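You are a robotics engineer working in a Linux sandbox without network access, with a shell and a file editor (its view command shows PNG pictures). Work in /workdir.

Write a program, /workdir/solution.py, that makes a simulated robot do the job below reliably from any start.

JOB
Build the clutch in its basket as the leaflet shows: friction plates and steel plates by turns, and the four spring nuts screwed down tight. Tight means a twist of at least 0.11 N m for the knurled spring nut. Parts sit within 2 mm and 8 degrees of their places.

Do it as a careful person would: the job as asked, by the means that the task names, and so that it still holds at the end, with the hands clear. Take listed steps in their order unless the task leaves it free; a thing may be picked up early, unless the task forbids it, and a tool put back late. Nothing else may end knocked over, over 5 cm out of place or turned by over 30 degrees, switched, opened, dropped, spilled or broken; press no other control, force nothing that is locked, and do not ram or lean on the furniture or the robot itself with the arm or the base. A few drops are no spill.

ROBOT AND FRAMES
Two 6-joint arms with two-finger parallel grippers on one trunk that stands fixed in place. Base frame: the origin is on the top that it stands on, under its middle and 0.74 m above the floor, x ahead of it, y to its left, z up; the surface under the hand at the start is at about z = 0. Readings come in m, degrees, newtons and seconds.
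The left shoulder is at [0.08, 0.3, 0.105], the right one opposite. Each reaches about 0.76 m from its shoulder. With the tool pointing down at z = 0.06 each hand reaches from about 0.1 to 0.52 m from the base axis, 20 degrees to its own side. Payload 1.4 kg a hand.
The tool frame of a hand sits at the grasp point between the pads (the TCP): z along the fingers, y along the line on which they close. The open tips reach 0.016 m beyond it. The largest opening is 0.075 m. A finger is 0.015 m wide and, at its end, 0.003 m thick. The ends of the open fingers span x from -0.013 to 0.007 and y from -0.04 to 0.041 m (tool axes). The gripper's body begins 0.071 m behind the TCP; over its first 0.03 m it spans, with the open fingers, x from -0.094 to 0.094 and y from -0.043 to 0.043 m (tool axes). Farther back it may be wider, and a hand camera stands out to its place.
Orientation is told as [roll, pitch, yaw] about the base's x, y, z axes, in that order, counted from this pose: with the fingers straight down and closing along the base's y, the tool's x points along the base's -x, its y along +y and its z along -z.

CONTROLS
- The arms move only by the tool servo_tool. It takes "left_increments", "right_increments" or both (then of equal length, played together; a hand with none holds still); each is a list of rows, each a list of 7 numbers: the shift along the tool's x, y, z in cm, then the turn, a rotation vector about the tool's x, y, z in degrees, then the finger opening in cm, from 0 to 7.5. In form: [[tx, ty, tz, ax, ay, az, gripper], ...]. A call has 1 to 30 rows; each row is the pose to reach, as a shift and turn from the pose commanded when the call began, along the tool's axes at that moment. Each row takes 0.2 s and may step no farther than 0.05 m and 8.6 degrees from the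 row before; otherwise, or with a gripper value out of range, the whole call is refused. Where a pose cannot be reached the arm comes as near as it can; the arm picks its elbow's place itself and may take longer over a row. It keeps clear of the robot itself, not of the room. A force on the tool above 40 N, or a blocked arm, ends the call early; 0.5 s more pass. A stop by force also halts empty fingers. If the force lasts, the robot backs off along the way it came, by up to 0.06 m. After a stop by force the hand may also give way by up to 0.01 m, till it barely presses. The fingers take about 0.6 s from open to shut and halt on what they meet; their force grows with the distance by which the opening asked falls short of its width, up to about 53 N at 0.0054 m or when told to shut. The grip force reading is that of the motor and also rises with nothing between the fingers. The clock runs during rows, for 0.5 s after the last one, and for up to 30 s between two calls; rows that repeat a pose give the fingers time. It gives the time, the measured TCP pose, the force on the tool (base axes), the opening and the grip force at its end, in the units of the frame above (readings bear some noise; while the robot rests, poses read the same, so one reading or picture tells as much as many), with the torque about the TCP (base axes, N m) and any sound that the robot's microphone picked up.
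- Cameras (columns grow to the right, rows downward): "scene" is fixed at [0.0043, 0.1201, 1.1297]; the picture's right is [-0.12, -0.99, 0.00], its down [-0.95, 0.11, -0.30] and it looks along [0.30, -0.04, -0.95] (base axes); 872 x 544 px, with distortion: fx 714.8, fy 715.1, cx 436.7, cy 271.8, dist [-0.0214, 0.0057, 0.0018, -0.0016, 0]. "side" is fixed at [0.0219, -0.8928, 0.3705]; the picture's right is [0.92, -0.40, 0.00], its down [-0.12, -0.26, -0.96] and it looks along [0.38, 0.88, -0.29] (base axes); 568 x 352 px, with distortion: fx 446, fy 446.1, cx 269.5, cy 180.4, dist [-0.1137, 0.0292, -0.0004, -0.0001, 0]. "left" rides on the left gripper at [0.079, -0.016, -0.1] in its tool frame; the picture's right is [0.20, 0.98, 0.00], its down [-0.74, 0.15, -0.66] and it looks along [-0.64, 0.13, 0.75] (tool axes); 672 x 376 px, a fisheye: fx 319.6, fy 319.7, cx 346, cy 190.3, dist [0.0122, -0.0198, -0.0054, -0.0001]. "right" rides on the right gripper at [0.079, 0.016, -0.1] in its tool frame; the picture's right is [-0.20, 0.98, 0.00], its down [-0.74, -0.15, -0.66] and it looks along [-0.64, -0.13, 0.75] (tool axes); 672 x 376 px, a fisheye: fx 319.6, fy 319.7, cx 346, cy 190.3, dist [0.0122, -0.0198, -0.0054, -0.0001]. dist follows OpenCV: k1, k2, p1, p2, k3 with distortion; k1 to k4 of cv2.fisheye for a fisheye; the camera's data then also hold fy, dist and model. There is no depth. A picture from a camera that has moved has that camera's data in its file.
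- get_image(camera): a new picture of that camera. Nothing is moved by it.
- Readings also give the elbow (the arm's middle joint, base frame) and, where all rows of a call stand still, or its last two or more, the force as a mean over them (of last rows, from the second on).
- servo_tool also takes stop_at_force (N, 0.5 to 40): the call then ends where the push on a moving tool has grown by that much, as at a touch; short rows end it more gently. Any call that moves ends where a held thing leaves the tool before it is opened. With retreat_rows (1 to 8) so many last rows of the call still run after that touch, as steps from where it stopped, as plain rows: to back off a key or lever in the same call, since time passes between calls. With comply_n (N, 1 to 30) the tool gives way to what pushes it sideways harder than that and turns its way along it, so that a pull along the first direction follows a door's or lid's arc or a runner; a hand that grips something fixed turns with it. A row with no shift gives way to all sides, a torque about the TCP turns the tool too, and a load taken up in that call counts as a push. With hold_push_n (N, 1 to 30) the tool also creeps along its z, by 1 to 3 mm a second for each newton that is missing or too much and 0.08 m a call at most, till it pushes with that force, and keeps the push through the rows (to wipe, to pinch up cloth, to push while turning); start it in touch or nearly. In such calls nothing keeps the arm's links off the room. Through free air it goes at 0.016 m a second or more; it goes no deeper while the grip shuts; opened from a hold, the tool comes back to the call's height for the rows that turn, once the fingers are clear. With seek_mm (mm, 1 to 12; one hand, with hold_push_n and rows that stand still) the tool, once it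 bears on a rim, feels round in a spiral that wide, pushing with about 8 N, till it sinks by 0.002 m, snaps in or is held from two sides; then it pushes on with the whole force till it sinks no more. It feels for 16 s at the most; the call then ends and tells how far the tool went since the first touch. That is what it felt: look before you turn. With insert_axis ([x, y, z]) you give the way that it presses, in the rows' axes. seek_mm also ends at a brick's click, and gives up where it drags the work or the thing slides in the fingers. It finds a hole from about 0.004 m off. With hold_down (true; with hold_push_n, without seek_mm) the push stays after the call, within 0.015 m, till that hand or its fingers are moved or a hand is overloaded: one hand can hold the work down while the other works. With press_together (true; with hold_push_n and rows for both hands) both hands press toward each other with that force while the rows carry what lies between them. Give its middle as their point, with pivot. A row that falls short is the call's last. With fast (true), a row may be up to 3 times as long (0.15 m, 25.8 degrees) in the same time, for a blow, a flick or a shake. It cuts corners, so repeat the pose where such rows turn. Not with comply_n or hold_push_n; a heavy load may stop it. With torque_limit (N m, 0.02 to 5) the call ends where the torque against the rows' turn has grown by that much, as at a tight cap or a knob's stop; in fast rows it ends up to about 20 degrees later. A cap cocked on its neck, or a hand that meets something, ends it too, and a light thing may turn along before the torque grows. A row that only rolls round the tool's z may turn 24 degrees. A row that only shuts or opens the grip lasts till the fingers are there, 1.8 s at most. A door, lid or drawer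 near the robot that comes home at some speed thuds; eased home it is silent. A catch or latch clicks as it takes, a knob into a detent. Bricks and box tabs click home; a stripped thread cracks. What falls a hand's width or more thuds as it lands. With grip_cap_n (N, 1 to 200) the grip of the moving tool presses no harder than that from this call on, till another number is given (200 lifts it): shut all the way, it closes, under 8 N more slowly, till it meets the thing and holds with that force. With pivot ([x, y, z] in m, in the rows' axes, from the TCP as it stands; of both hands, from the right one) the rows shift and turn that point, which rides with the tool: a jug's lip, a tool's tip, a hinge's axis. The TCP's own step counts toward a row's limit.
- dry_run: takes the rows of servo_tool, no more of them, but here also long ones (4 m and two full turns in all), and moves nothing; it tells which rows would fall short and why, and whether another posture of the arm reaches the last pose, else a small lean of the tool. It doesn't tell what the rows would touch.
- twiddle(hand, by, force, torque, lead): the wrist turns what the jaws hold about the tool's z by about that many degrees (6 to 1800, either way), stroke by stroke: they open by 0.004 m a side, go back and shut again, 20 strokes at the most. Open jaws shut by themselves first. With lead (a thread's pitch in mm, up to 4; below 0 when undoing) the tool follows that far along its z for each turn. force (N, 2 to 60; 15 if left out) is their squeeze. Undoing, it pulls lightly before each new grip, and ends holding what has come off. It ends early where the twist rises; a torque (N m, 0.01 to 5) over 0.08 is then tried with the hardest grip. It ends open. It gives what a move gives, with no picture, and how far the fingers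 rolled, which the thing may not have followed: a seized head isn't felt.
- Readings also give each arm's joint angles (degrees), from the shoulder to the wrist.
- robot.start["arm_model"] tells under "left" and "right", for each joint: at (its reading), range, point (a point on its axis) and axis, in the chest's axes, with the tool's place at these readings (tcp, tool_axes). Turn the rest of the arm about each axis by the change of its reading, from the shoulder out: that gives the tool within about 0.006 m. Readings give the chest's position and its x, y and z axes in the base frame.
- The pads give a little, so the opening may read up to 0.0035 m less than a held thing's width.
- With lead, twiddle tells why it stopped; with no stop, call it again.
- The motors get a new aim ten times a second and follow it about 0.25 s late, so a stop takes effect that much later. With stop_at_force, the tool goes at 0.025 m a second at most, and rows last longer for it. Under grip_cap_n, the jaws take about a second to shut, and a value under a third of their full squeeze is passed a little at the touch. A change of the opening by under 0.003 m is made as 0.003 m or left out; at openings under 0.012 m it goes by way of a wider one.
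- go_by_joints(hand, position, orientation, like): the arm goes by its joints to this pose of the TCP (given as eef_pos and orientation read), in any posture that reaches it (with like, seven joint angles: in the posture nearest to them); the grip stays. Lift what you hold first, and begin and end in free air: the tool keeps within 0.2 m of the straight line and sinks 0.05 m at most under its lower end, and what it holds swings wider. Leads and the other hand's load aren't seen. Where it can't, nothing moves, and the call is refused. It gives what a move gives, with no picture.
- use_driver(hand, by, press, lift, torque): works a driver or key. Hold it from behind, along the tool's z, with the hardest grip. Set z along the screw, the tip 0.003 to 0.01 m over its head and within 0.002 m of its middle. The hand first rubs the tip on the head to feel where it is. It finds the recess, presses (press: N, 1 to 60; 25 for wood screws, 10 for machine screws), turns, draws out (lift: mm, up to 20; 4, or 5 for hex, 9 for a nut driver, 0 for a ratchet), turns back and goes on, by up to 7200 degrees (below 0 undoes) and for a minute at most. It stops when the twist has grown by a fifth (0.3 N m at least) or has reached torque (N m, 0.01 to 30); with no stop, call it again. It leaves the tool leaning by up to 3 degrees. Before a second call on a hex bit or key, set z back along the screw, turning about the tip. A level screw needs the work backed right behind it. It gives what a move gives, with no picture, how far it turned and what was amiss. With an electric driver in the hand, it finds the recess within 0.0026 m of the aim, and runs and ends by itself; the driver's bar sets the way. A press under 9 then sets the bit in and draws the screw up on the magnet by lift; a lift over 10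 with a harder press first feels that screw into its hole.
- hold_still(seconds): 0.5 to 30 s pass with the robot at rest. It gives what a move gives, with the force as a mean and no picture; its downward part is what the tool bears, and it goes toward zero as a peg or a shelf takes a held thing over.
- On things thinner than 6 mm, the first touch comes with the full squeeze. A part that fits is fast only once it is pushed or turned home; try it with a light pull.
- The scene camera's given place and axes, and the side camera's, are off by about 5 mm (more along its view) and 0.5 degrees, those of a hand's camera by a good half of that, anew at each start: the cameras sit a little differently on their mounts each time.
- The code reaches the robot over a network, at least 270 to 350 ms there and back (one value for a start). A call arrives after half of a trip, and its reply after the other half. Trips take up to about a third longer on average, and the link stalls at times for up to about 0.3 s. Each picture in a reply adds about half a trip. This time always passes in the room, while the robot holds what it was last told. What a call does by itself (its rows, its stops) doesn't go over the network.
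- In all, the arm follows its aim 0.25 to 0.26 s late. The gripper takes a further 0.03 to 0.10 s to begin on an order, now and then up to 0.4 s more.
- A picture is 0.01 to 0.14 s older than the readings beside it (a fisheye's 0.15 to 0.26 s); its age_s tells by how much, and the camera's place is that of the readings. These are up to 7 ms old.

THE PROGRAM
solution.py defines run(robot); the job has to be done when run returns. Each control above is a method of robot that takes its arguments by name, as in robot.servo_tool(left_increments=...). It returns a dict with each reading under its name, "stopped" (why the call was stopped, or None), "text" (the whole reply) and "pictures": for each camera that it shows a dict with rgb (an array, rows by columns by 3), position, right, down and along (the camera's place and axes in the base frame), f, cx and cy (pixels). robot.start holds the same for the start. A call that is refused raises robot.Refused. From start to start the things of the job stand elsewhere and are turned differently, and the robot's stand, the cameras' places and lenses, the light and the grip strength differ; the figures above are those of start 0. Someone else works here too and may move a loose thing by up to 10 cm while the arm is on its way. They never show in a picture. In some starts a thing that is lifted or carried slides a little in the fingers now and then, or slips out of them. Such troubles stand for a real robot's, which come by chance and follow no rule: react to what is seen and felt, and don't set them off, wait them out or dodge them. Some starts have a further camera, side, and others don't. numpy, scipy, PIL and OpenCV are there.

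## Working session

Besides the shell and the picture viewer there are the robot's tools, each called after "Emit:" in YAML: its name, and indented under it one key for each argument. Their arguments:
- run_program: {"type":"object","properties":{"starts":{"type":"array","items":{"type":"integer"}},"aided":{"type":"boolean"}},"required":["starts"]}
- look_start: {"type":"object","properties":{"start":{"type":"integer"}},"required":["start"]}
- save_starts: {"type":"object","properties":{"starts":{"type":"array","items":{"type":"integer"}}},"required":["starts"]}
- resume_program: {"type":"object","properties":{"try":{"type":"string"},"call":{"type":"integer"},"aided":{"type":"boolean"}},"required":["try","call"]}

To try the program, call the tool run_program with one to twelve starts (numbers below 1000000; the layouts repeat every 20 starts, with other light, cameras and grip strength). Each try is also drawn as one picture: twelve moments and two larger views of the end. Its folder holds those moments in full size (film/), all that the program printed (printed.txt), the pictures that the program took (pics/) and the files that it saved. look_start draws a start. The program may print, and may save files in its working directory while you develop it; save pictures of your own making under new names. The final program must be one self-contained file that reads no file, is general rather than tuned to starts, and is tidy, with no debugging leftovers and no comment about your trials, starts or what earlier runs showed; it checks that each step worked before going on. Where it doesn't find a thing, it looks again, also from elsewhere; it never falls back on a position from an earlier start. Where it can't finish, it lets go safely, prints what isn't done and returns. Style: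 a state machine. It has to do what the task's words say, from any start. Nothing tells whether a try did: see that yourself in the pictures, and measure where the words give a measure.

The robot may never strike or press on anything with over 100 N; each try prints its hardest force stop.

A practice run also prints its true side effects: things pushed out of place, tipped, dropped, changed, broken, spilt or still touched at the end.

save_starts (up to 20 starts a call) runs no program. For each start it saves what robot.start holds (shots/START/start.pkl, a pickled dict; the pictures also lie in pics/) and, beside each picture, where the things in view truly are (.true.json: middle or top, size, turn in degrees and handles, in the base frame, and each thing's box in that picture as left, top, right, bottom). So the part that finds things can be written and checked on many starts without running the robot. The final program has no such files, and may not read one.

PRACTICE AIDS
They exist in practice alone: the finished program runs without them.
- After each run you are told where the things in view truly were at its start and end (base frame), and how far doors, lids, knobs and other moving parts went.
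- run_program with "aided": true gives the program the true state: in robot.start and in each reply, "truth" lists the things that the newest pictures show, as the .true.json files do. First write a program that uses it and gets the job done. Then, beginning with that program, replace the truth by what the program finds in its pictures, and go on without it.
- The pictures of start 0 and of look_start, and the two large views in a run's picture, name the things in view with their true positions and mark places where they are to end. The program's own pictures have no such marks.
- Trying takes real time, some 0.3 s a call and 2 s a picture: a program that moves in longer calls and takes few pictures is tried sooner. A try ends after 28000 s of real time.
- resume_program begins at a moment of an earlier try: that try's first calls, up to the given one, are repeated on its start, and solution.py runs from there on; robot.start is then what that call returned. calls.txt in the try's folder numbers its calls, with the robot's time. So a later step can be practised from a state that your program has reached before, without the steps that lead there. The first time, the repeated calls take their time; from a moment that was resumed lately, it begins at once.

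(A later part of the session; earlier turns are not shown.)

```bash
cd /workdir; cat src/c_view.py src/d_hand.py src/d_kin.py
```

```text
from b_shape import *


# ---------------------------------------------------------------- fitting shapes to pictures

WOOD = np.array([0.17, 0.32])  # its usual log ratios of red to green and of green to blue


def camera_frame(picture):
    axes = np.array([picture["right"], picture["down"], picture["along"]]).T
    return frame(Rot.from_matrix(axes).as_matrix(), np.array(picture["position"]) * 1000)


class View:
    """A picture with its lens, the camera's pose and the pixels that may be used."""

    def __init__(self, picture):
        self.rgb = picture["rgb"]
        self.size = np.array(self.rgb.shape[1::-1])
        self.focal = np.array([picture["f"], picture.get("fy", picture["f"])])
        self.centre = np.array([picture["cx"], picture["cy"]])
        self.dist = np.array(picture.get("dist", [0.0] * 5), float)
        self.fisheye = picture.get("model") == "fisheye"
        self.pose = camera_frame(picture)
        self.tone = cv2.GaussianBlur(np.sqrt(self.rgb.astype(np.float32) + 10) * 22, (0, 0), 0.6)
        self.free = np.ones(self.rgb.shape[:2], np.uint8)
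        self.directions = self.colours = None

    def lens(self, points):
        """Pixels of points that are given in the camera's frame."""
        d, flat = self.dist, points[..., :2]
        if self.fisheye:
            radius = norm(flat) + 1e-9
            angle = np.arctan2(radius, points[..., 2])
            square = np.minimum(angle ** 2, 2)
            flat = flat * (angle * np.polyval([d[3], d[2], d[1], d[0], 1], square) / radius)[..., None]
        else:
            flat = flat / np.maximum(points[..., 2:], 1)
            square = np.minimum((flat ** 2).sum(-1, keepdims=True), 1)
            flat = flat * (np.polyval([d[4], d[1], d[0], 1], square) + 2 * flat @ d[[3, 2], None]) + square * d[[3, 2]]
        return flat * self.focal + self.centre

    def pixels(self, points):
        return self.lens((points - self.pose[:3, 3]) @ self.pose[:3, :3])

    def rays(self, pixels):
        pixels = np.reshape(pixels, (-1, 1, 2)).astype(float)
        K = np.r_[np.c_[np.diag(self.focal), self.centre], [Z]]
        flat = (cv2.fisheye.undistortPoints if self.fisheye else cv2.undistortPoints)(pixels, K, self.dist)
        return unit(np.c_[flat.reshape(-1, 2), np.ones(len(pixels))]) @ self.pose[:3, :3].T

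    def ground(self, pixels, z):
        """Where the rays through these pixels meet the height z, or each of several heights."""
        rays, drop = self.rays(pixels), np.asarray(z)[..., None, None] - self.pose[2, 3]
        return self.pose[:3, 3] + rays * drop / np.minimum(rays[:, 2:], -1e-3)

    def usable(self, pixels):
        column, row = np.moveaxis(np.clip(pixels.round().astype(int), 0, self.size - 1), -1, 0)
        return (self.free[row, column] > 0) & ((pixels > 4) & (pixels < self.size - 5)).all(-1)

    def cover(self, pixels, grow=7):
        hull = cv2.convexHull(pixels.round().astype(np.int32))
        cv2.fillConvexPoly(self.free, hull, 0)
        cv2.polylines(self.free, [hull], True, 0, grow)

    def colour(self, name):
        """How much each pixel looks like this colour, 0 to 1; hues count from that of the wood."""
        def ramp(value, low, high):
            return np.clip((value - low) / (high - low), 0, 1)

        if self.colours is None:
            logs = np.log(cv2.GaussianBlur(self.rgb.astype(np.float32), (0, 0), 0.7) + 6)
            hue = logs[..., :2] - logs[..., 1:]
            wood = (self.free > 0) & (norm(hue - WOOD) < 0.2)
            hue -= np.median(hue[wood], 0) if wood.sum() > 5000 else np.float32(WOOD)
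            wood = (norm(hue) < 0.11).astype(np.float32)[..., None]
            hue -= cv2.blur(hue * wood, (61, 61)) / (cv2.blur(wood, (61, 61))[..., None] + 0.05)
            red, yellow = hue[..., 0], hue[..., 1]
            self.colours = {"grey": ramp(-red - yellow, 0.1, 0.3), "blue": ramp(-red - yellow, 0.6, 0.9),
                            "cold": ramp(-red - yellow, 0, 1),
                            "brass": ramp(yellow - red / 2, 0.12, 0.34) * ramp(red, 0.35, 0.25),
                            "brown": ramp(red - yellow / 3, 0.05, 0.15) * ramp(red, 0.6, 0.4),
                            "red": ramp(red, 0.4, 0.7) * ramp(yellow, 0.25, 0.1), "wood": ramp(norm(hue), 0.22, 0.12)}
        return self.colours[name] * self.free

    def outline(self, shape, T, others=()):
        """The shape's edge points that this picture shows, with their tangents."""
        eye = carry(inv(T), self.pose[None, :3, 3])[0]
        points, tangents = shape.edges(eye)
        world = carry(T, points)
        keep = self.usable(self.pixels(world)) & (norm(np.cross(tangents, unit(eye - points))) > 0.3)
        keep[keep] = ~shape.hides(points[keep], eye)
        for other, place in others:
            local = carry(inv(place), np.vstack([self.pose[:3, 3], world[keep]]))
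            keep[keep] = ~other.hides(local[1:], local[0])
        return points[keep], tangents[keep]

    def normals(self, T, points, tangents):
        """Pixels of edge points, the edge's normal there, and its shift per twist of the shape."""
        near = self.pixels(carry(T, points + 0.01 * np.r_[[0 * X], np.eye(3)][:, None]))
        slope = np.moveaxis(near[1:] - near[0], 0, 1) / 0.01
        normals = unit((tangents[:, None] @ slope)[:, 0, ::-1] * [-1, 1])
        shift = (slope @ normals[..., None])[..., 0]
        return near[0], normals, np.c_[shift, np.cross(points, shift)]

    def nearest_edges(self, pixels, normals, reach):
        """The distance along each normal to the best edge within reach, and its strength."""
        steps = np.arange(-np.ceil(reach) - 2, np.ceil(reach) + 2.1, 0.5)
        profile = 0
        for aside in (-1, 0, 1):
            at = (pixels + aside * normals[:, ::-1] * [1, -1])[:, None] + normals[:, None] * steps[:, None]
            profile = profile + cv2.remap(self.tone, at.astype(np.float32), None, cv2.INTER_CUBIC,
                                          borderMode=cv2.BORDER_REPLICATE) / 3
        slope = norm(profile[:, 2:] - profile[:, :-2])
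        before, here, after = slope[:, :-2], slope[:, 1:-1], slope[:, 2:]
        offset = steps[2:-2] + 0.25 * (before - after) / np.minimum(before - 2 * here + after, -1e-6)
        peak = (here >= before) & (here > after) & (np.abs(offset) <= reach)
        offset, strength = offset * peak, here ** 2 / (here ** 2 + 100) * peak
        best = np.arange(len(pixels)), (strength * np.exp(-(offset / reach) ** 2)).argmax(1)
        return offset[best], strength[best]

    def agreement(self, pixels, normals):
        """How well the picture has edges with these normals at these pixels, on average."""
        if self.directions is None:
            smooth = cv2.GaussianBlur(self.tone, (0, 0), 0.8)
            gx, gy = cv2.Sobel(smooth, cv2.CV_32F, 1, 0) / 8, cv2.Sobel(smooth, cv2.CV_32F, 0, 1) / 8
            xx, xy, yy = (gx * gx).sum(2), (gx * gy).sum(2), (gy * gy).sum(2)
            maps = np.array([cv2.GaussianBlur(((xx * c * c + 2 * xy * c * s + yy * s * s) / (xx + yy + 25)) ** 2, (0, 0), 1.2)
                             for c, s in around(1, 0, 16)[:8].astype(np.float32)])
            self.directions = (maps - maps.mean(0)) * self.free
        bins = np.round(np.arctan2(normals[:, 1], normals[:, 0]) / (np.pi / 8)).astype(int) % 8
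        column, row = np.moveaxis(np.clip(pixels.round().astype(int), 0, self.size - 1), -1, 0)
        return self.directions[bins, row, column].mean(-1)

    def likeness(self, shape, T, others=()):
        """How well the picture's edges agree with a shape at this pose."""
        points, tangents = self.outline(shape, T, others)
        return self.agreement(*self.normals(T, points, tangents)[:2]) if len(points) >= 8 else 0.0


class Fit:
    def __init__(self, pose, score=0.0, information=None, count=0):
        self.pose, self.score, self.information, self.count = pose, score, information, count


def fit(shape, T, views, spread, reaches=(6, 4, 3, 2, 2, 1.5, 1.5), others=()):
    """Draws a shape onto the edges of the pictures; spread: how far it may stray, as a twist."""
    start, prior = T, np.diag(np.asarray(spread, float) ** -2)
    for step, reach in enumerate(reaches):
        if step % 3 == 0:
            seen = [(view, *view.outline(shape, T, others)) for view in views]
            seen = [item for item in seen if len(item[1]) >= 8]
        if not seen:
            return Fit(T)
        found = []
        for view, points, tangents in seen:
            pixels, normals, slope = view.normals(T, points, tangents)
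            found.append((slope, *view.nearest_edges(pixels, normals, reach)))
        slope, offset, strength = map(np.concatenate, zip(*found))
        strayed, change = to_twist(inv(start) @ T), np.zeros(6)
        for _ in range(4):
            weighed = slope.T * strength / (1 + ((offset - slope @ change) / (0.3 * reach)) ** 2)
            change = np.linalg.solve(weighed @ slope + prior, weighed @ offset - prior @ strayed)
        T = T @ from_twist(change)
    score = np.mean(strength * np.exp(-(offset - slope @ change) ** 2 / 0.8))
    return Fit(T, score, weighed @ slope, len(offset))


def scan(shape, guesses, view, radius, step, others=(), keep=3):
    """Slides each guessed pose about on the level, and gives the best matches."""
    ticks = np.arange(-radius, radius + 0.01, step)
    shifts = np.stack(np.meshgrid(ticks, ticks, 0), -1).reshape(-1, 3)
    ranked = []
    for T in guesses:
        points, tangents = view.outline(shape, T, others)
        if len(points) >= 8:
            thin = max(1, len(points) // 120)
            normals = view.normals(T, points[::thin], tangents[::thin])[1]
            scores = view.agreement(view.pixels(carry(T, points[::thin]) + shifts[:, None]), normals)
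            ranked.append((scores.max(), shifted(T, shifts[scores.argmax()])))
    return [T for _, T in sorted(ranked, key=lambda item: -item[0])[:keep]]
from c_view import *


# ---------------------------------------------------------------- the gripper, in the tool's frame

TIP = 15.5
FINGER = np.array([  # z, x of the far edge, thickness; the edge beside the camera is straight
    [TIP, -5.9, 2.5], [14.0, -7.3, 3.0], [-1.85, -22.5, 5.8], [-5.85, -26.3, 6.5], [-11.3, -30.6, 7.5],
    [-27.85, -43.7, 14.4], [-45.85, -60.0, 21.9], [-54.0, -70.0, 27.0], [-71.0, -90.0, 22.0]])
FINGER_BACK = 5.7


def finger_slice(z, width, side):
    """The corners of a finger's cross-section: inner back, outer back, outer far, inner far."""
    far, thick = (np.interp(-z, -FINGER[:, 0], FINGER[:, k]) for k in (1, 2))
    inner, outer = side * (width / 2 - 0.1 + (16 - z) * 0.041), side * (width / 2 + thick)
    return np.array([[FINGER_BACK, inner, z], [FINGER_BACK, outer, z], [far, outer, z], [far, inner, z]])


def finger_outline(width, eye_y):
    s = Shape()
    for side in (1, -1):
        slices = [finger_slice(z, width, side) for z in FINGER[:7, 0]]
        for a, b in zip(slices, slices[1:]):
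            s.line(a[1], b[1], 2 + int(a[0, 2] - b[0, 2]) // 3)
        s.line(slices[0][0] + side * 0.5 * Y, slices[0][1] - side * Y, 4)
        if width / 2 - side * eye_y > 7:
            for a, b in ((slices[0][0], slices[0][3]), (slices[0][3], slices[3][3]), (slices[3][3], slices[5][3])):
                s.line(a, b, 8)
        elif width / 2 - side * eye_y < -3:
            s.line(slices[0][0], slices[5][0], 12)
    return s


def cover_hand(view, eye, width):
    """Takes the gripper and the lens's dark corners out of a hand camera's picture."""
    view.free[:] = 0
    cv2.circle(view.free, view.centre.astype(int), int(1.02 * view.focal[0]), 1, -1)
    for side in (1, -1):
        corners = [view.lens(carry(inv(eye), finger_slice(z, width, side))) for z in FINGER[:, 0]]
        for a, b in zip(corners, corners[1:]):
            view.cover(np.vstack([a, b]), 6)
    body = np.array([[x, y, z] for x in (-94, -40, 0) for y in np.linspace(-50, 50, 5) for z in (-63, -100)])
    view.cover(view.lens(carry(inv(eye), body)))


def hand_points(width):
    """Points on the fingers, and on the gripper's body, camera and wrist."""
    fingers = []
    for side in (1, -1):
        for z in (TIP, 11, 5, -2, -8, -14, -20, -30, -45, -60):
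            a, b, c, d = finger_slice(z, width, side)
            share = np.linspace(0, 1, 3 if z > 8 else 5 if z > -5 else 7)[:, None]
            fingers += [b + (c - b) * share, a + (d - a) * share[[0, 1, -1]]]
    body = [[x, y, -68] for x in (-94, -70, -45, -20, 5) for y in (-45, -22, 0, 22, 45)]
    body += [[x, y, z] for x, z in ((-94, -130), (-80, -200), (-44, -240), (5, -200)) for y in (-40, 0, 40)]
    body += [[x, y, z] for x, z in ((66, -90), (96, -86), (108, -115)) for y in (-36, 0, 36)]
    return np.vstack(fingers), np.array(body, float)
from a_geom import *


# ---------------------------------------------------------------- kinematics

class Chain:
    """One arm's joints: turn of the base, three pitches, the wrist's swing and its roll."""

    def __init__(self, model, chest):
        used = [0, 1, 3, 4, 5, 6]
        points = (np.array(model["point"])[used] + chest) * 1000
        axes = unit(np.array(model["axis"])[used])
        tool = frame(Rot.from_matrix(np.array(model["tool_axes"]).T).as_matrix(),
                     (np.array(model["tcp"]) + chest) * 1000)
        wrist = points[5] + axes[5] * ((points[4] - points[5]) @ axes[5])
        self.base = np.r_[points[0, :2], points[1, 2]]
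        self.shoulder = norm(points[1] - self.base)
        self.links = norm(np.diff([*points[1:4], wrist], axis=0))
        self.hand = (tool[:3, 3] - wrist) @ tool[:3, :3]
        q = self.joints(tool)
        sign = np.sign((self.pose(q, axes=True)[2] * axes).sum(1))
        spans = (np.array(model["range"]) - np.array(model["at"])[:, None])[used] * DEG
        self.low, self.high = np.sort(q[:, None] + sign[:, None] * spans).T

    def pose(self, q, axes=False):
        """The tool's pose; with axes, also a point on each joint's axis and its direction."""
        turn = about(Z, q[..., 0])
        pitch = np.cumsum(q[..., 1:4], -1)
        links = self.links[:, None] * np.stack([np.cos(pitch), 0 * pitch, -np.sin(pitch)], -1)
        plane = np.concatenate([0 * links[..., :1, :], np.cumsum(links, -2)], -2) + self.shoulder * X
        points = plane @ np.swapaxes(turn, -1, -2) + self.base
        fore = turn @ about(Y, pitch[..., 2] - np.pi / 2)
        R = fore @ about(X, q[..., 4]) @ about(Z, q[..., 5]) @ DOWN
        T = frame(R, points[..., 3, :] + R @ self.hand)
        if not axes:
            return T
        points = points[..., [0, 0, 1, 2, 3, 3], :]
        points[..., 0, :] = self.base
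        side = turn[..., 1]
        return T, points, np.stack([turn[..., 2], side, side, side, fore[..., 0], -R[..., 2]], -2)

    def joints(self, T):
        """Joint angles for a pose, elbow up; out of reach, the arm comes out straight."""
        wrist = T[..., :3, 3] - T[..., :3, :3] @ self.hand - self.base
        turn = np.arctan2(wrist[..., 1], wrist[..., 0])
        M = about(Z, -turn) @ T[..., :3, :3] @ DOWN
        pitch = np.arctan2(M[..., 0, 2], M[..., 2, 2]) + np.pi / 2
        upper, lower, last = self.links
        out = norm(wrist[..., :2]) - self.shoulder - last * np.cos(pitch)
        drop = -wrist[..., 2] - last * np.sin(pitch)
        elbow = np.arccos(np.clip((out ** 2 + drop ** 2 - upper ** 2 - lower ** 2) / (2 * upper * lower), -1, 1))
        lift = np.arctan2(drop, out) - np.arctan2(lower * np.sin(elbow), upper + lower * np.cos(elbow))
        return np.stack([turn, lift, elbow, pitch - lift - elbow, -np.arcsin(np.clip(M[..., 1, 2], -1, 1)),
                         np.arctan2(M[..., 1, 0], M[..., 1, 1])], -1)

    def weight(self, q):
        """The rough torque that the arm's own weight puts on each joint, N m."""
        T, points, axes = self.pose(q, axes=True)
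        ends = np.concatenate([points[..., 1:5, :], T[..., None, :3, 3]], -2)
        middles = (ends[..., 1:, :] + ends[..., :-1, :]) / 2
        borne = np.triu(np.ones((4, 4)))[[0, 0, 1, 2, 3, 3]] * [1.5, 1.0, 0.5, 0.9]
        moment = borne @ middles - borne.sum(1)[:, None] * points
        return (np.cross(moment, -9.8e-3 * Z) * axes).sum(-1)

    def margin(self, q):
        return np.minimum(q - self.low, self.high - q).min(-1)
```

```bash
cd /workdir; cat src/e_arm.py src/f_calib.py src/g_world.py src/h_scene.py
```

```text
from c_view import *
from d_kin import *


# ---------------------------------------------------------------- moving an arm

STICK = np.array([0.2, 0.52, 0.33, 0.2, 0.33, 0.26]) * DEG  # lag of a moving joint, from friction
ROW_SHIFT, ROW_TURN = 32.0, 7.0 * DEG
OPEN = 75.0


class Arm:
    """Takes true poses, and makes up for the errors of the readings and for the joints' friction.

    errors: shift and turn of the base (6), zero offsets (6) and give under weight (6) of the
    joints, shift of the fingers (3), shift and turn of the camera on its mount (6).
    """

    def __init__(self, robot, side):
        self.robot, self.side = robot, side
        self.sign = 1 if side == "left" else -1
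        self.chain = Chain(robot.start["arm_model"][side], np.array(robot.start["chest position"]))
        self.errors = np.zeros(27)
        self.sag = np.zeros(6)
        self.grip = OPEN
        self.barred = []  # postures in which the arm would meet the robot itself
        self.read(robot.start)
        self.mount = inv(self.chain.pose(self.q)) @ camera_frame(robot.start["pictures"][side])
        self.command, self.sure = None, False

    def read(self, reply):
        turn = Rot.from_euler("xyz", reply[self.side + "_orientation"], degrees=True).as_matrix()
        self.q = self.chain.joints(frame(turn @ DOWN, np.array(reply[self.side + "_eef_pos"]) * 1000))
        self.width = reply[self.side + "_gripper_width"] * 1000
        self.reply = reply

    def footing(self, errors):
        return frame(p=self.chain.base) @ from_twist(errors[..., :6]) @ frame(p=-self.chain.base)

    def pose(self, q=None, errors=None):
        q = self.q if q is None else q
        errors = self.errors if errors is None else errors
        true = q + errors[..., 6:12] + errors[..., 12:18] * self.chain.weight(q)
        return self.footing(errors) @ self.chain.pose(true) @ frame(p=errors[..., 18:21])

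    def eye(self, errors=None):
        """The camera's pose in the tool's frame."""
        return self.mount @ from_twist((self.errors if errors is None else errors)[..., 21:])

    def joints(self, T):
        true = self.chain.joints(inv(self.footing(self.errors)) @ T @ frame(p=-self.errors[18:21])) - self.errors[6:12]
        return true - self.errors[12:18] * self.chain.weight(true)

    def eased(self, T):
        """Leans the tool outward about its grasp point as far as the wrist and the elbow need."""
        for _ in range(6):
            q = self.joints(T)
            excess = np.maximum(q[..., 3] - self.chain.high[3] + 4 * DEG, 0.3 * (28 * DEG - q[..., 2])).clip(0)
            T = frame(rotation(-excess[..., None] * about(Z, q[..., 0])[..., 1]) @ T[..., :3, :3], T[..., :3, 3])
        return T

    def strain(self, T):
        """What it costs to come near the joints' ends or a barred posture; infinite beyond them."""
        q = self.joints(T)
        margin = np.minimum(self.chain.margin(q), 0.4 * (q[..., 2] - 24 * DEG)) / DEG
        for posture in self.barred:
            margin = np.minimum(margin, 0.2 * norm(q - posture) / DEG)
        return np.where(margin > 2.5, np.maximum(8 - margin, 0) ** 2 / 60, np.inf)

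    def rejoin(self):
        """Gives the arm a known command again; only in free air."""
        goal = self.eased(self.chain.pose(self.q))
        angles = Rot.from_matrix(goal[:3, :3] @ DOWN).as_euler("xyz", degrees=True)
        self.read(self.robot.go_by_joints(hand=self.side, position=(goal[:3, 3] / 1000).tolist(),
                                          orientation=angles.tolist()))
        self.command, self.sure = goal, True

    def rows(self, commands):
        steps, last = to_twist(inv(self.command) @ commands), np.zeros(3)
        for turn in steps[:, 3:]:  # turns run on smoothly beyond half a circle
            last = turn[:] = min(turn, turn - 2 * np.pi * unit(turn), key=lambda vector: norm(vector - last))
        rows = np.c_[steps[:, :3] / 10, steps[:, 3:] / DEG, np.full(len(commands), self.grip / 10)]
        return {self.side + "_increments": rows.tolist()}

    def falls_short(self, poses):
        """For each of up to 30 true poses on a way, whether the robot's own check finds it out of reach."""
        text = self.robot.dry_run(**self.rows(self.chain.pose(self.joints(poses) + self.sag)))["text"]
        numbers = re.findall(r"\d+", "".join(re.findall(r"fall short: row ([\d, ]+)", text)))
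        return np.isin(np.arange(len(poses)) + 1, np.array(numbers, int))

    def play(self, commands, **options):
        """Sends poses as rows; tells whether they all ran."""
        for first in range(0, len(commands), 30):
            part = commands[first:first + 30]
            self.read(self.robot.servo_tool(**self.rows(part), **options))
            self.command = part[-1]
            if self.reply["stopped"] or "out of reach" in self.reply["text"]:
                self.command, self.sure = self.chain.pose(self.q), False
                return False
            lag = to_twist(inv(self.command) @ self.chain.pose(self.q))
            if norm(lag[:3]) > 28 or norm(lag[3:]) > 6 * DEG:
                return False
        return True

    def follow(self, path, free=True, pace=1.0, rest=2, **options):
        """Moves through true poses; in free air the lag that is left teaches the joints' sag."""
        before = self.q
        wanted = np.vstack([before, self.joints(np.reshape(path, (-1, 4, 4)))])
        poses = self.chain.pose(wanted)
        legs = to_twist(inv(poses[:-1]) @ poses[1:])
        length = np.r_[0, np.cumsum(np.maximum(norm(legs[:, :3]) / ROW_SHIFT, norm(legs[:, 3:]) / ROW_TURN) + 1e-6)]
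        count = int(np.ceil(length[-1] / pace))
        marks = np.r_[0, 0.3, np.arange(1, count + 1), count + 0.5, count + 0.8] / (count + 0.8) * length[-1]
        wanted = np.stack([np.interp(marks, length, column) for column in wanted.T], 1)
        lead, leads = np.zeros(6), []
        for step in np.diff(wanted, axis=0):
            lead = np.clip(lead + step / (0.12 * DEG), -1, 1)
            leads.append(lead)
        commands = np.clip(wanted[1:] + self.sag + STICK * leads, self.chain.low + 0.3 * DEG, self.chain.high - 0.3 * DEG)
        commands = np.vstack([commands] + [commands[-1]] * rest)
        if not self.play(self.chain.pose(commands), **options):
            return False
        if free and rest:
            lag = commands[-1] - self.q
            moved = np.abs(self.q - before) > 0.15 * DEG
            self.sag = np.where(moved, self.sag + 0.6 * (lag - STICK * lead - self.sag),
                                np.clip(self.sag, lag - STICK, lag + STICK)).clip(-2.5 * DEG, 2.5 * DEG)
        return True

    def set_grip(self, opening, rows=4, **options):
        self.grip = float(np.clip(opening, 0, OPEN))
        return self.play(np.array([self.command] * rows), **options)
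from d_hand import *
from e_arm import *


# ---------------------------------------------------------------- pictures from the hands

ERROR_SPREAD = np.r_[[8] * 3, [0.015] * 3, [0.05] * 6, [0.012] * 6, [1.5] * 3, [2.5] * 3, [0.004] * 3]
LOOSE = np.r_[[10.0] * 3, [0.1] * 3]


def take_view(arm, picture):
    view = View(picture)
    view.arm, view.q, view.width = arm, arm.q, arm.width
    place_view(view)
    return view


def place_view(view):
    view.pose = view.arm.pose(view.q) @ view.arm.eye()
    view.directions = None
    cover_hand(view, view.arm.eye(), view.width)


def whitener(information, floor):
    """Scales a twist's residual by how well a fit knows it."""
    covariance = np.linalg.inv(information + 1e-3 * np.diag(LOOSE ** -2)) + np.diag(np.square(floor))
    return np.linalg.inv(np.linalg.cholesky(covariance))
from f_calib import *


# ---------------------------------------------------------------- the things on the bench

class Kind:
    """period: the turn that leaves it the same, 0 if round; rest: its origin's height when it stands."""

    def __init__(self, name, shape, colour=None, count=1, period=360, rest=0.0):
        self.name, self.shape, self.colour, self.count = name, shape, colour, count
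        self.period, self.rest = period * DEG, rest
        rims = [(around(tube[3], 0, 12 if tube[3] < 20 else 24) + tube[:2], z) for tube in shape.tubes for z in tube[4:6]]
        hull = [np.insert(rim, 2, z, 1) for rim, z in rims]
        signs = np.stack(np.meshgrid(*[(-1, 1)] * 3), -1).reshape(-1, 3)
        self.hull = np.vstack(hull + [middle + half * signs for middle, half in shape.blocks])
        self.size = norm(self.hull).max()
        self.radius = norm(self.hull[:, :2]).max()


BASKET = Kind("basket", basket_shape(), "grey", period=180)
HUB = Kind("hub", hub_shape(), "grey", period=90)
FRICTION = Kind("friction plate", friction_shape(), "brown", 4, 60)
STEEL = Kind("steel plate", steel_shape(), "grey", 3, 30)
PRESSURE = Kind("pressure plate", pressure_shape(), "red", period=90)
SPACER = Kind("spacer", bush_shape(9.6, 16, 4), "brass", 1, 0, 4)
BEARING = Kind("bearing", bush_shape(3.85, 12.9, 6, (6.4, 10.3)), "grey", 1, 0, 6)
PIN = Kind("pin", pin_shape(), "grey", 1, 0, 13)
SPRING = Kind("spring", bush_shape(5.85, 8, 11.25, rounded=1.2), "blue", 4, 0, 11.1)
NUT = Kind("nut", bush_shape(3.15, 9.8, 6, sunk=1.0), "brass", 4, 0, 6)
LEAFLET = Kind("leaflet", leaflet_shape())
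TRAYS = {side: Kind("tray", tray_shape(side)) for side in (1, -1)}
FITTINGS = {side: Kind("fittings", fittings_shape(side)) for side in (1, -1)}
PLATES = FRICTION, STEEL
LARGE, SMALL = (HUB, PRESSURE, *PLATES), (SPRING, SPACER, NUT, BEARING, PIN)


class Thing:
    """close: a hand's camera has measured it; seen: where the scene camera last had it; doubt: how unlike
    its kind it looked there; top: the direction of the end that has to go up, if only one of two like ends may."""

    def __init__(self, kind, pose, doubt=0.0):
        self.kind, self.pose, self.doubt = kind, pose, doubt
        self.close, self.seen, self.top = False, pose[:3, 3], None

    @property
    def at(self):
        return self.pose[:3, 3]

    def distance(self, points):
        if self.kind in SMALL and not self.close:
            return np.maximum(norm((points - self.at)[..., :2]) - self.kind.size, points[..., 2] - TRAY_TOP - 2 * self.kind.size)
        return self.kind.shape.distance((points - self.at) @ self.pose[:3, :3])

    def bounds(self):
        if self.kind in SMALL:
            return self.at - 2 * self.kind.size, self.at + 2 * self.kind.size
        hull = carry(self.pose, self.kind.hull)
        return hull.min(0) - 1, hull.max(0) + 1


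def gaps(things, points, reach, slack=0.0):
    """The least distance of each set of points from the bench and from each thing, up to reach."""
    found = [(points[..., 2] - slack).min(-1)]
    slack = np.broadcast_to(slack, points.shape[:-1])
    first, last = points.reshape(-1, 3).min(0), points.reshape(-1, 3).max(0)
    for thing in things:
        low, high = thing.bounds() + np.array([[-1], [1]]) * (reach + slack.max())
        if (low < last).all() and (high > first).all():
            near = ((points > low) & (points < high)).all(-1)
            distances = np.full(near.shape, float(reach))
            distances[near] = thing.distance(points[near]) - slack[near]
            found.append(distances.min(-1))
    return np.minimum(found, reach)


def stands(arms):
    """The arms' feet and the camera's pole."""
    s = Shape()
    for arm in arms:
        s.tube(0, 50, 0, 400, arm.chain.base[:2])
        s.block((*arm.chain.base[:2], 0), (38, 103, 6))
    s.tube(0, 54, 0, 20)
    s.tube(0, 36, 0, 700)
    return Thing(Kind("stand", s), level())


def hiders(things):
    return [(thing.kind.shape, thing.pose) for thing in things]
from g_world import *


# ---------------------------------------------------------------- searching the scene camera's picture

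CELL = 2.0
FIELD = np.stack(np.meshgrid(np.arange(0, 780, CELL), np.arange(-640, 640, CELL), 15, indexing="ij"), -1)[:, :, 0]
BANDS = {  # colour, inner and outer radius, weight
    BASKET: [("grey", 0, 74, 0.7), ("blue", 66, 100, 2.0), ("grey", 110, 122, -0.5)],
    HUB: [("grey", 0, 51, 1.0), ("grey", 58, 68, -0.7)],
    PRESSURE: [("red", 0, 51, 1.0), ("red", 58, 66, -0.7)],
    FRICTION: [("brown", 43, 53, 1.0), ("brown", 30, 39, -0.7), ("brown", 57, 64, -0.7)],
    STEEL: [("grey", 43, 52, 1.0), ("grey", 0, 34, -0.8), ("grey", 57, 63, -0.5)]}
FLAT = np.array([8, 8, 0.5, 0.005, 0.005, 0.1])  # how far a level thing may stray in a fit


class Scene:
    """A picture of the bench from high up; the robot, and what has been found, is struck out."""

    def __init__(self, view, arms):
        self.view = view
        self.grid = view.pixels(FIELD).astype(np.float32)
        rows, columns = np.indices(view.free.shape)
        x, y, _ = view.ground(np.stack([columns, rows], -1), 15).T.reshape(3, *rows.shape)
        self.open = view.free * ((x > 25) & (x < 750) & (np.abs(y) < 635))
        ball = np.array([[x, y, z] for x in (-1, 1) for y in (-1, 1) for z in (-1, 1)])
        for arm in arms:
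            tool, joints, _ = arm.chain.pose(arm.q, axes=True)
            self.strike(joints[0] + ball * [40, 105, 0] - joints[0, 2] * Z)
            if not view.fisheye:
                links = [joints[0] * [1, 1, 0], *joints[1:5]]
                for a, b in zip(links, links[1:]):
                    self.strike(np.vstack([a + ball * [42, 42, 25], b + ball * [42, 42, 25]]))
                self.strike(carry(tool, np.vstack(hand_points(arm.width))))
        self.strike(np.vstack([np.c_[around(58, 0, 12), np.full(12, z)] for z in (0, 25)]))

    def realigned(self, seen, true):
        """The change of the camera's pose that shows the true places where things were seen."""
        pixels, change, spread = self.view.pixels(np.array(seen)), np.zeros(6), np.r_[[8] * 3, [0.012] * 3]
        for attempt in range(8):
            trials = self.view.pose @ from_twist(change + np.vstack([np.zeros(6), np.diag(spread) * 1e-3]))
            misses = (self.view.lens(carry(inv(trials), np.array(true))) - pixels).reshape(7, -1) / 0.6
            slope = (misses[1:] - misses[0]) * 1e3
            weighed = slope / (1 + misses[0] ** 2 / 9 * (attempt > 0))
            change -= spread * np.linalg.solve(weighed @ slope.T + np.eye(6), weighed @ misses[0] + change / spread)
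        return from_twist(change)

    def strike(self, points, grow=1):
        hull = cv2.convexHull(self.view.pixels(points).round().astype(np.int32))
        cv2.fillConvexPoly(self.open, hull, 0)
        cv2.polylines(self.open, [hull], True, 0, grow)

    def strike_thing(self, thing):
        if thing.kind in PLATES:
            rim = self.view.pixels(carry(thing.pose, np.c_[around(48, 0, 36), np.ones(36)]))
            cv2.polylines(self.open, [rim.round().astype(np.int32)], True, 0, 15)
            for tab in around(57, 0, 6) if thing.kind is FRICTION else []:
                self.strike(carry(thing.pose, np.c_[tab + around(8, 0, 8), np.ones(8)]))
        else:
            self.strike(carry(thing.pose, thing.kind.hull[:8] if thing.kind is LEAFLET else thing.kind.hull), 3)

    def plan(self, colour, struck=True):
        """A colour's map, seen from straight above."""
        return cv2.remap(self.view.colour(colour) * (self.open if struck else 1), self.grid, None, cv2.INTER_LINEAR)

    def match(self, kind, guesses, radius, spread=FLAT, others=()):
        fits = [fit(kind.shape, T, [self.view], spread, (3, 2, 2, 1.5, 1.5), others)
                for T in scan(kind.shape, guesses, self.view, radius, 2, others)]
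        return max(fits, key=lambda found: found.score, default=Fit(guesses[0]))

    def leaflet(self):
        grey, best = self.plan("grey", False), (-np.inf,)
        ahead, aside = np.mgrid[-30:31, -125:126] * CELL
        for yaw in np.arange(-20, 21, 4) * DEG:
            x, y = ahead * np.cos(yaw) + aside * np.sin(yaw), aside * np.cos(yaw) - ahead * np.sin(yaw)
            depth = np.minimum(x, 208 + 0.15 * x - np.abs(y))
            bands = [(low < depth) & (depth < low + 12) for low in (0, -12)]
            scores = cv2.filter2D(grey, -1, bands[0] / bands[0].sum() - bands[1] / bands[1].sum())
            best = max(best, (scores.max(), yaw, scores.argmax()))
        foot = self.view.ground(self.grid.reshape(-1, 2)[best[2]], 0)[0]
        guesses = [level(*foot, best[1] + turn * DEG) @ frame(about(Y, LEAFLET_LEAN)) for turn in (-2, 0, 2)]
        return Thing(LEAFLET, self.match(LEAFLET, guesses, 8, [5, 8, 3, 0.01, 0.08, 0.03]).pose) if best[0] > 0.4 else None

    def large(self, kind, count):
        """The best matches for a large part, by colour first and then by its edges."""
        radii, scores = norm(np.moveaxis(np.mgrid[-62:63, -62:63], 0, -1)) * CELL, 0
        for colour, inner, outer, weight in BANDS[kind]:
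            band = (inner <= radii) & (radii < outer)
            scores = scores + cv2.filter2D(self.plan(colour), -1, band * weight / band.sum())
        found = []
        while len(found) < count and scores.max() > 0.45:
            index = np.unravel_index(scores.argmax(), scores.shape)
            scores[norm(FIELD - FIELD[index]) < 30] = 0
            base = RAIL_TOP * (kind not in (BASKET, HUB))
            x, y, _ = self.view.ground(self.grid[index], base + kind.hull[:, 2].max() / 5)[0]
            guesses = level(x, y, base, np.arange(0, kind.period, 6 * DEG))
            best = self.match(kind, guesses, 8, LOOSE * [1, 1, 0.1, 1, 1, 1] if kind is PRESSURE else FLAT)
            found.append(Thing(kind, best.pose))
            self.strike_thing(found[-1])
        return found

    def tray(self, side, plates):
        """A tray's pose, from the square that its plates lie on and then from its own edges."""
        cells = np.c_[around(PITCH / 2 ** 0.5, 45, 4), np.zeros(4)]
        spots = np.array([plate.at * [1, 1, 0] for plate in plates])
        poses = np.array([level(*spot, yaw) @ level(*-cell)
                          for spot in spots for cell in cells for yaw in np.arange(-30, 30) * DEG])
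        misses = spots[:, None] - carry(poses, cells)[:, None]
        best = (np.minimum(norm(misses).min(2), 15) ** 2).sum(1).argmin()
        return shifted(poses[best], misses[best][norm(misses[best]) < 15].mean(0))

    def unlikeness(self, kind, contour):
        """How unlike a small part on bare wood a patch of the picture is, and where it lies."""
        view, eye = self.view, self.view.pose[:3, 3]
        at = view.ground(contour[:, 0].mean(0), TRAY_TOP + 5)[0]
        across = tipped(unit(at - eye))[:, :2]
        sides = cv2.minAreaRect((view.rays(contour[:, 0]) @ across * norm(at - eye)).astype(np.float32))[1]
        sides = np.array(sides) + {"blue": -2.5, "grey": 2.3, "brass": 0.5}[kind.colour]
        unround = np.abs(sides - 2 * kind.radius)
        unfit = np.abs(sides - sides.clip(min(2 * kind.radius, np.ptp(kind.hull[:, 2])), 2 * kind.size))
        miss = (unround + (unfit + 0.2 * unround)[::-1]).min()
        ring = view.pixels(at + around(kind.size + 8, 0, 24) @ across.T)
        ring = tuple(np.clip(ring.round().astype(int), 0, view.size - 1).T[::-1])
        miss += 14 * max(0, 0.85 - np.maximum(view.colour("wood")[ring], 0.75 * (self.open[ring] == 0)).mean())
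        if kind.colour == "brass" or miss > 12:
            return miss, at
        inside = cv2.drawContours(np.zeros_like(self.open), [contour], -1, 1, -1) > 0
        cold = np.percentile(view.colour("cold")[inside], 85)
        light = view.tone[inside].mean(1) / np.median(view.tone[ring].mean(1))
        miss += 25 * max(0, 0.68 - cold if kind is SPRING else max(cold - 0.55, 0.33 - cold))
        return miss + 25 * max(0, light.mean() - 0.92, 0.6 - light.min() if kind is PIN else light.min() - 0.7), at

    def small(self, kind, count, middle, blanks, limit):
        """The likeliest places of a small part: near the middle of the work, and off the blanks, where a closer
        look has found nothing."""
        ranked, found = [], []
        colour = "grey" if kind is SPRING else kind.colour
        for colour, least, doubt in (colour, 0.5, 0), (colour, 0.2, 2), (colour, 0.8, 2), ("blue", 0.3, 2):
            patches = (self.view.colour(colour) * self.open > least).astype(np.uint8)
            for contour in cv2.findContours(patches, cv2.RETR_EXTERNAL, cv2.CHAIN_APPROX_NONE)[0]:
                if 8 <= len(contour) < 200 and (colour != "blue" or kind is SPRING):
                    miss, at = self.unlikeness(kind, contour)
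                    miss += max(0, norm(at - middle) - 500) / 10 + 5 * sum(norm((at - blank)[:2]) < 15 for blank in blanks)
                    ranked.append((miss + doubt, at, contour))
        for miss, at, contour in sorted(ranked, key=lambda item: item[0]):
            if miss < limit and len(found) < count and all(norm(at - thing.at) > 14 for thing in found):
                self.strike(self.view.ground(contour[:, 0], 0), 3)
                found.append(Thing(kind, level(*at), miss))
        return found
```

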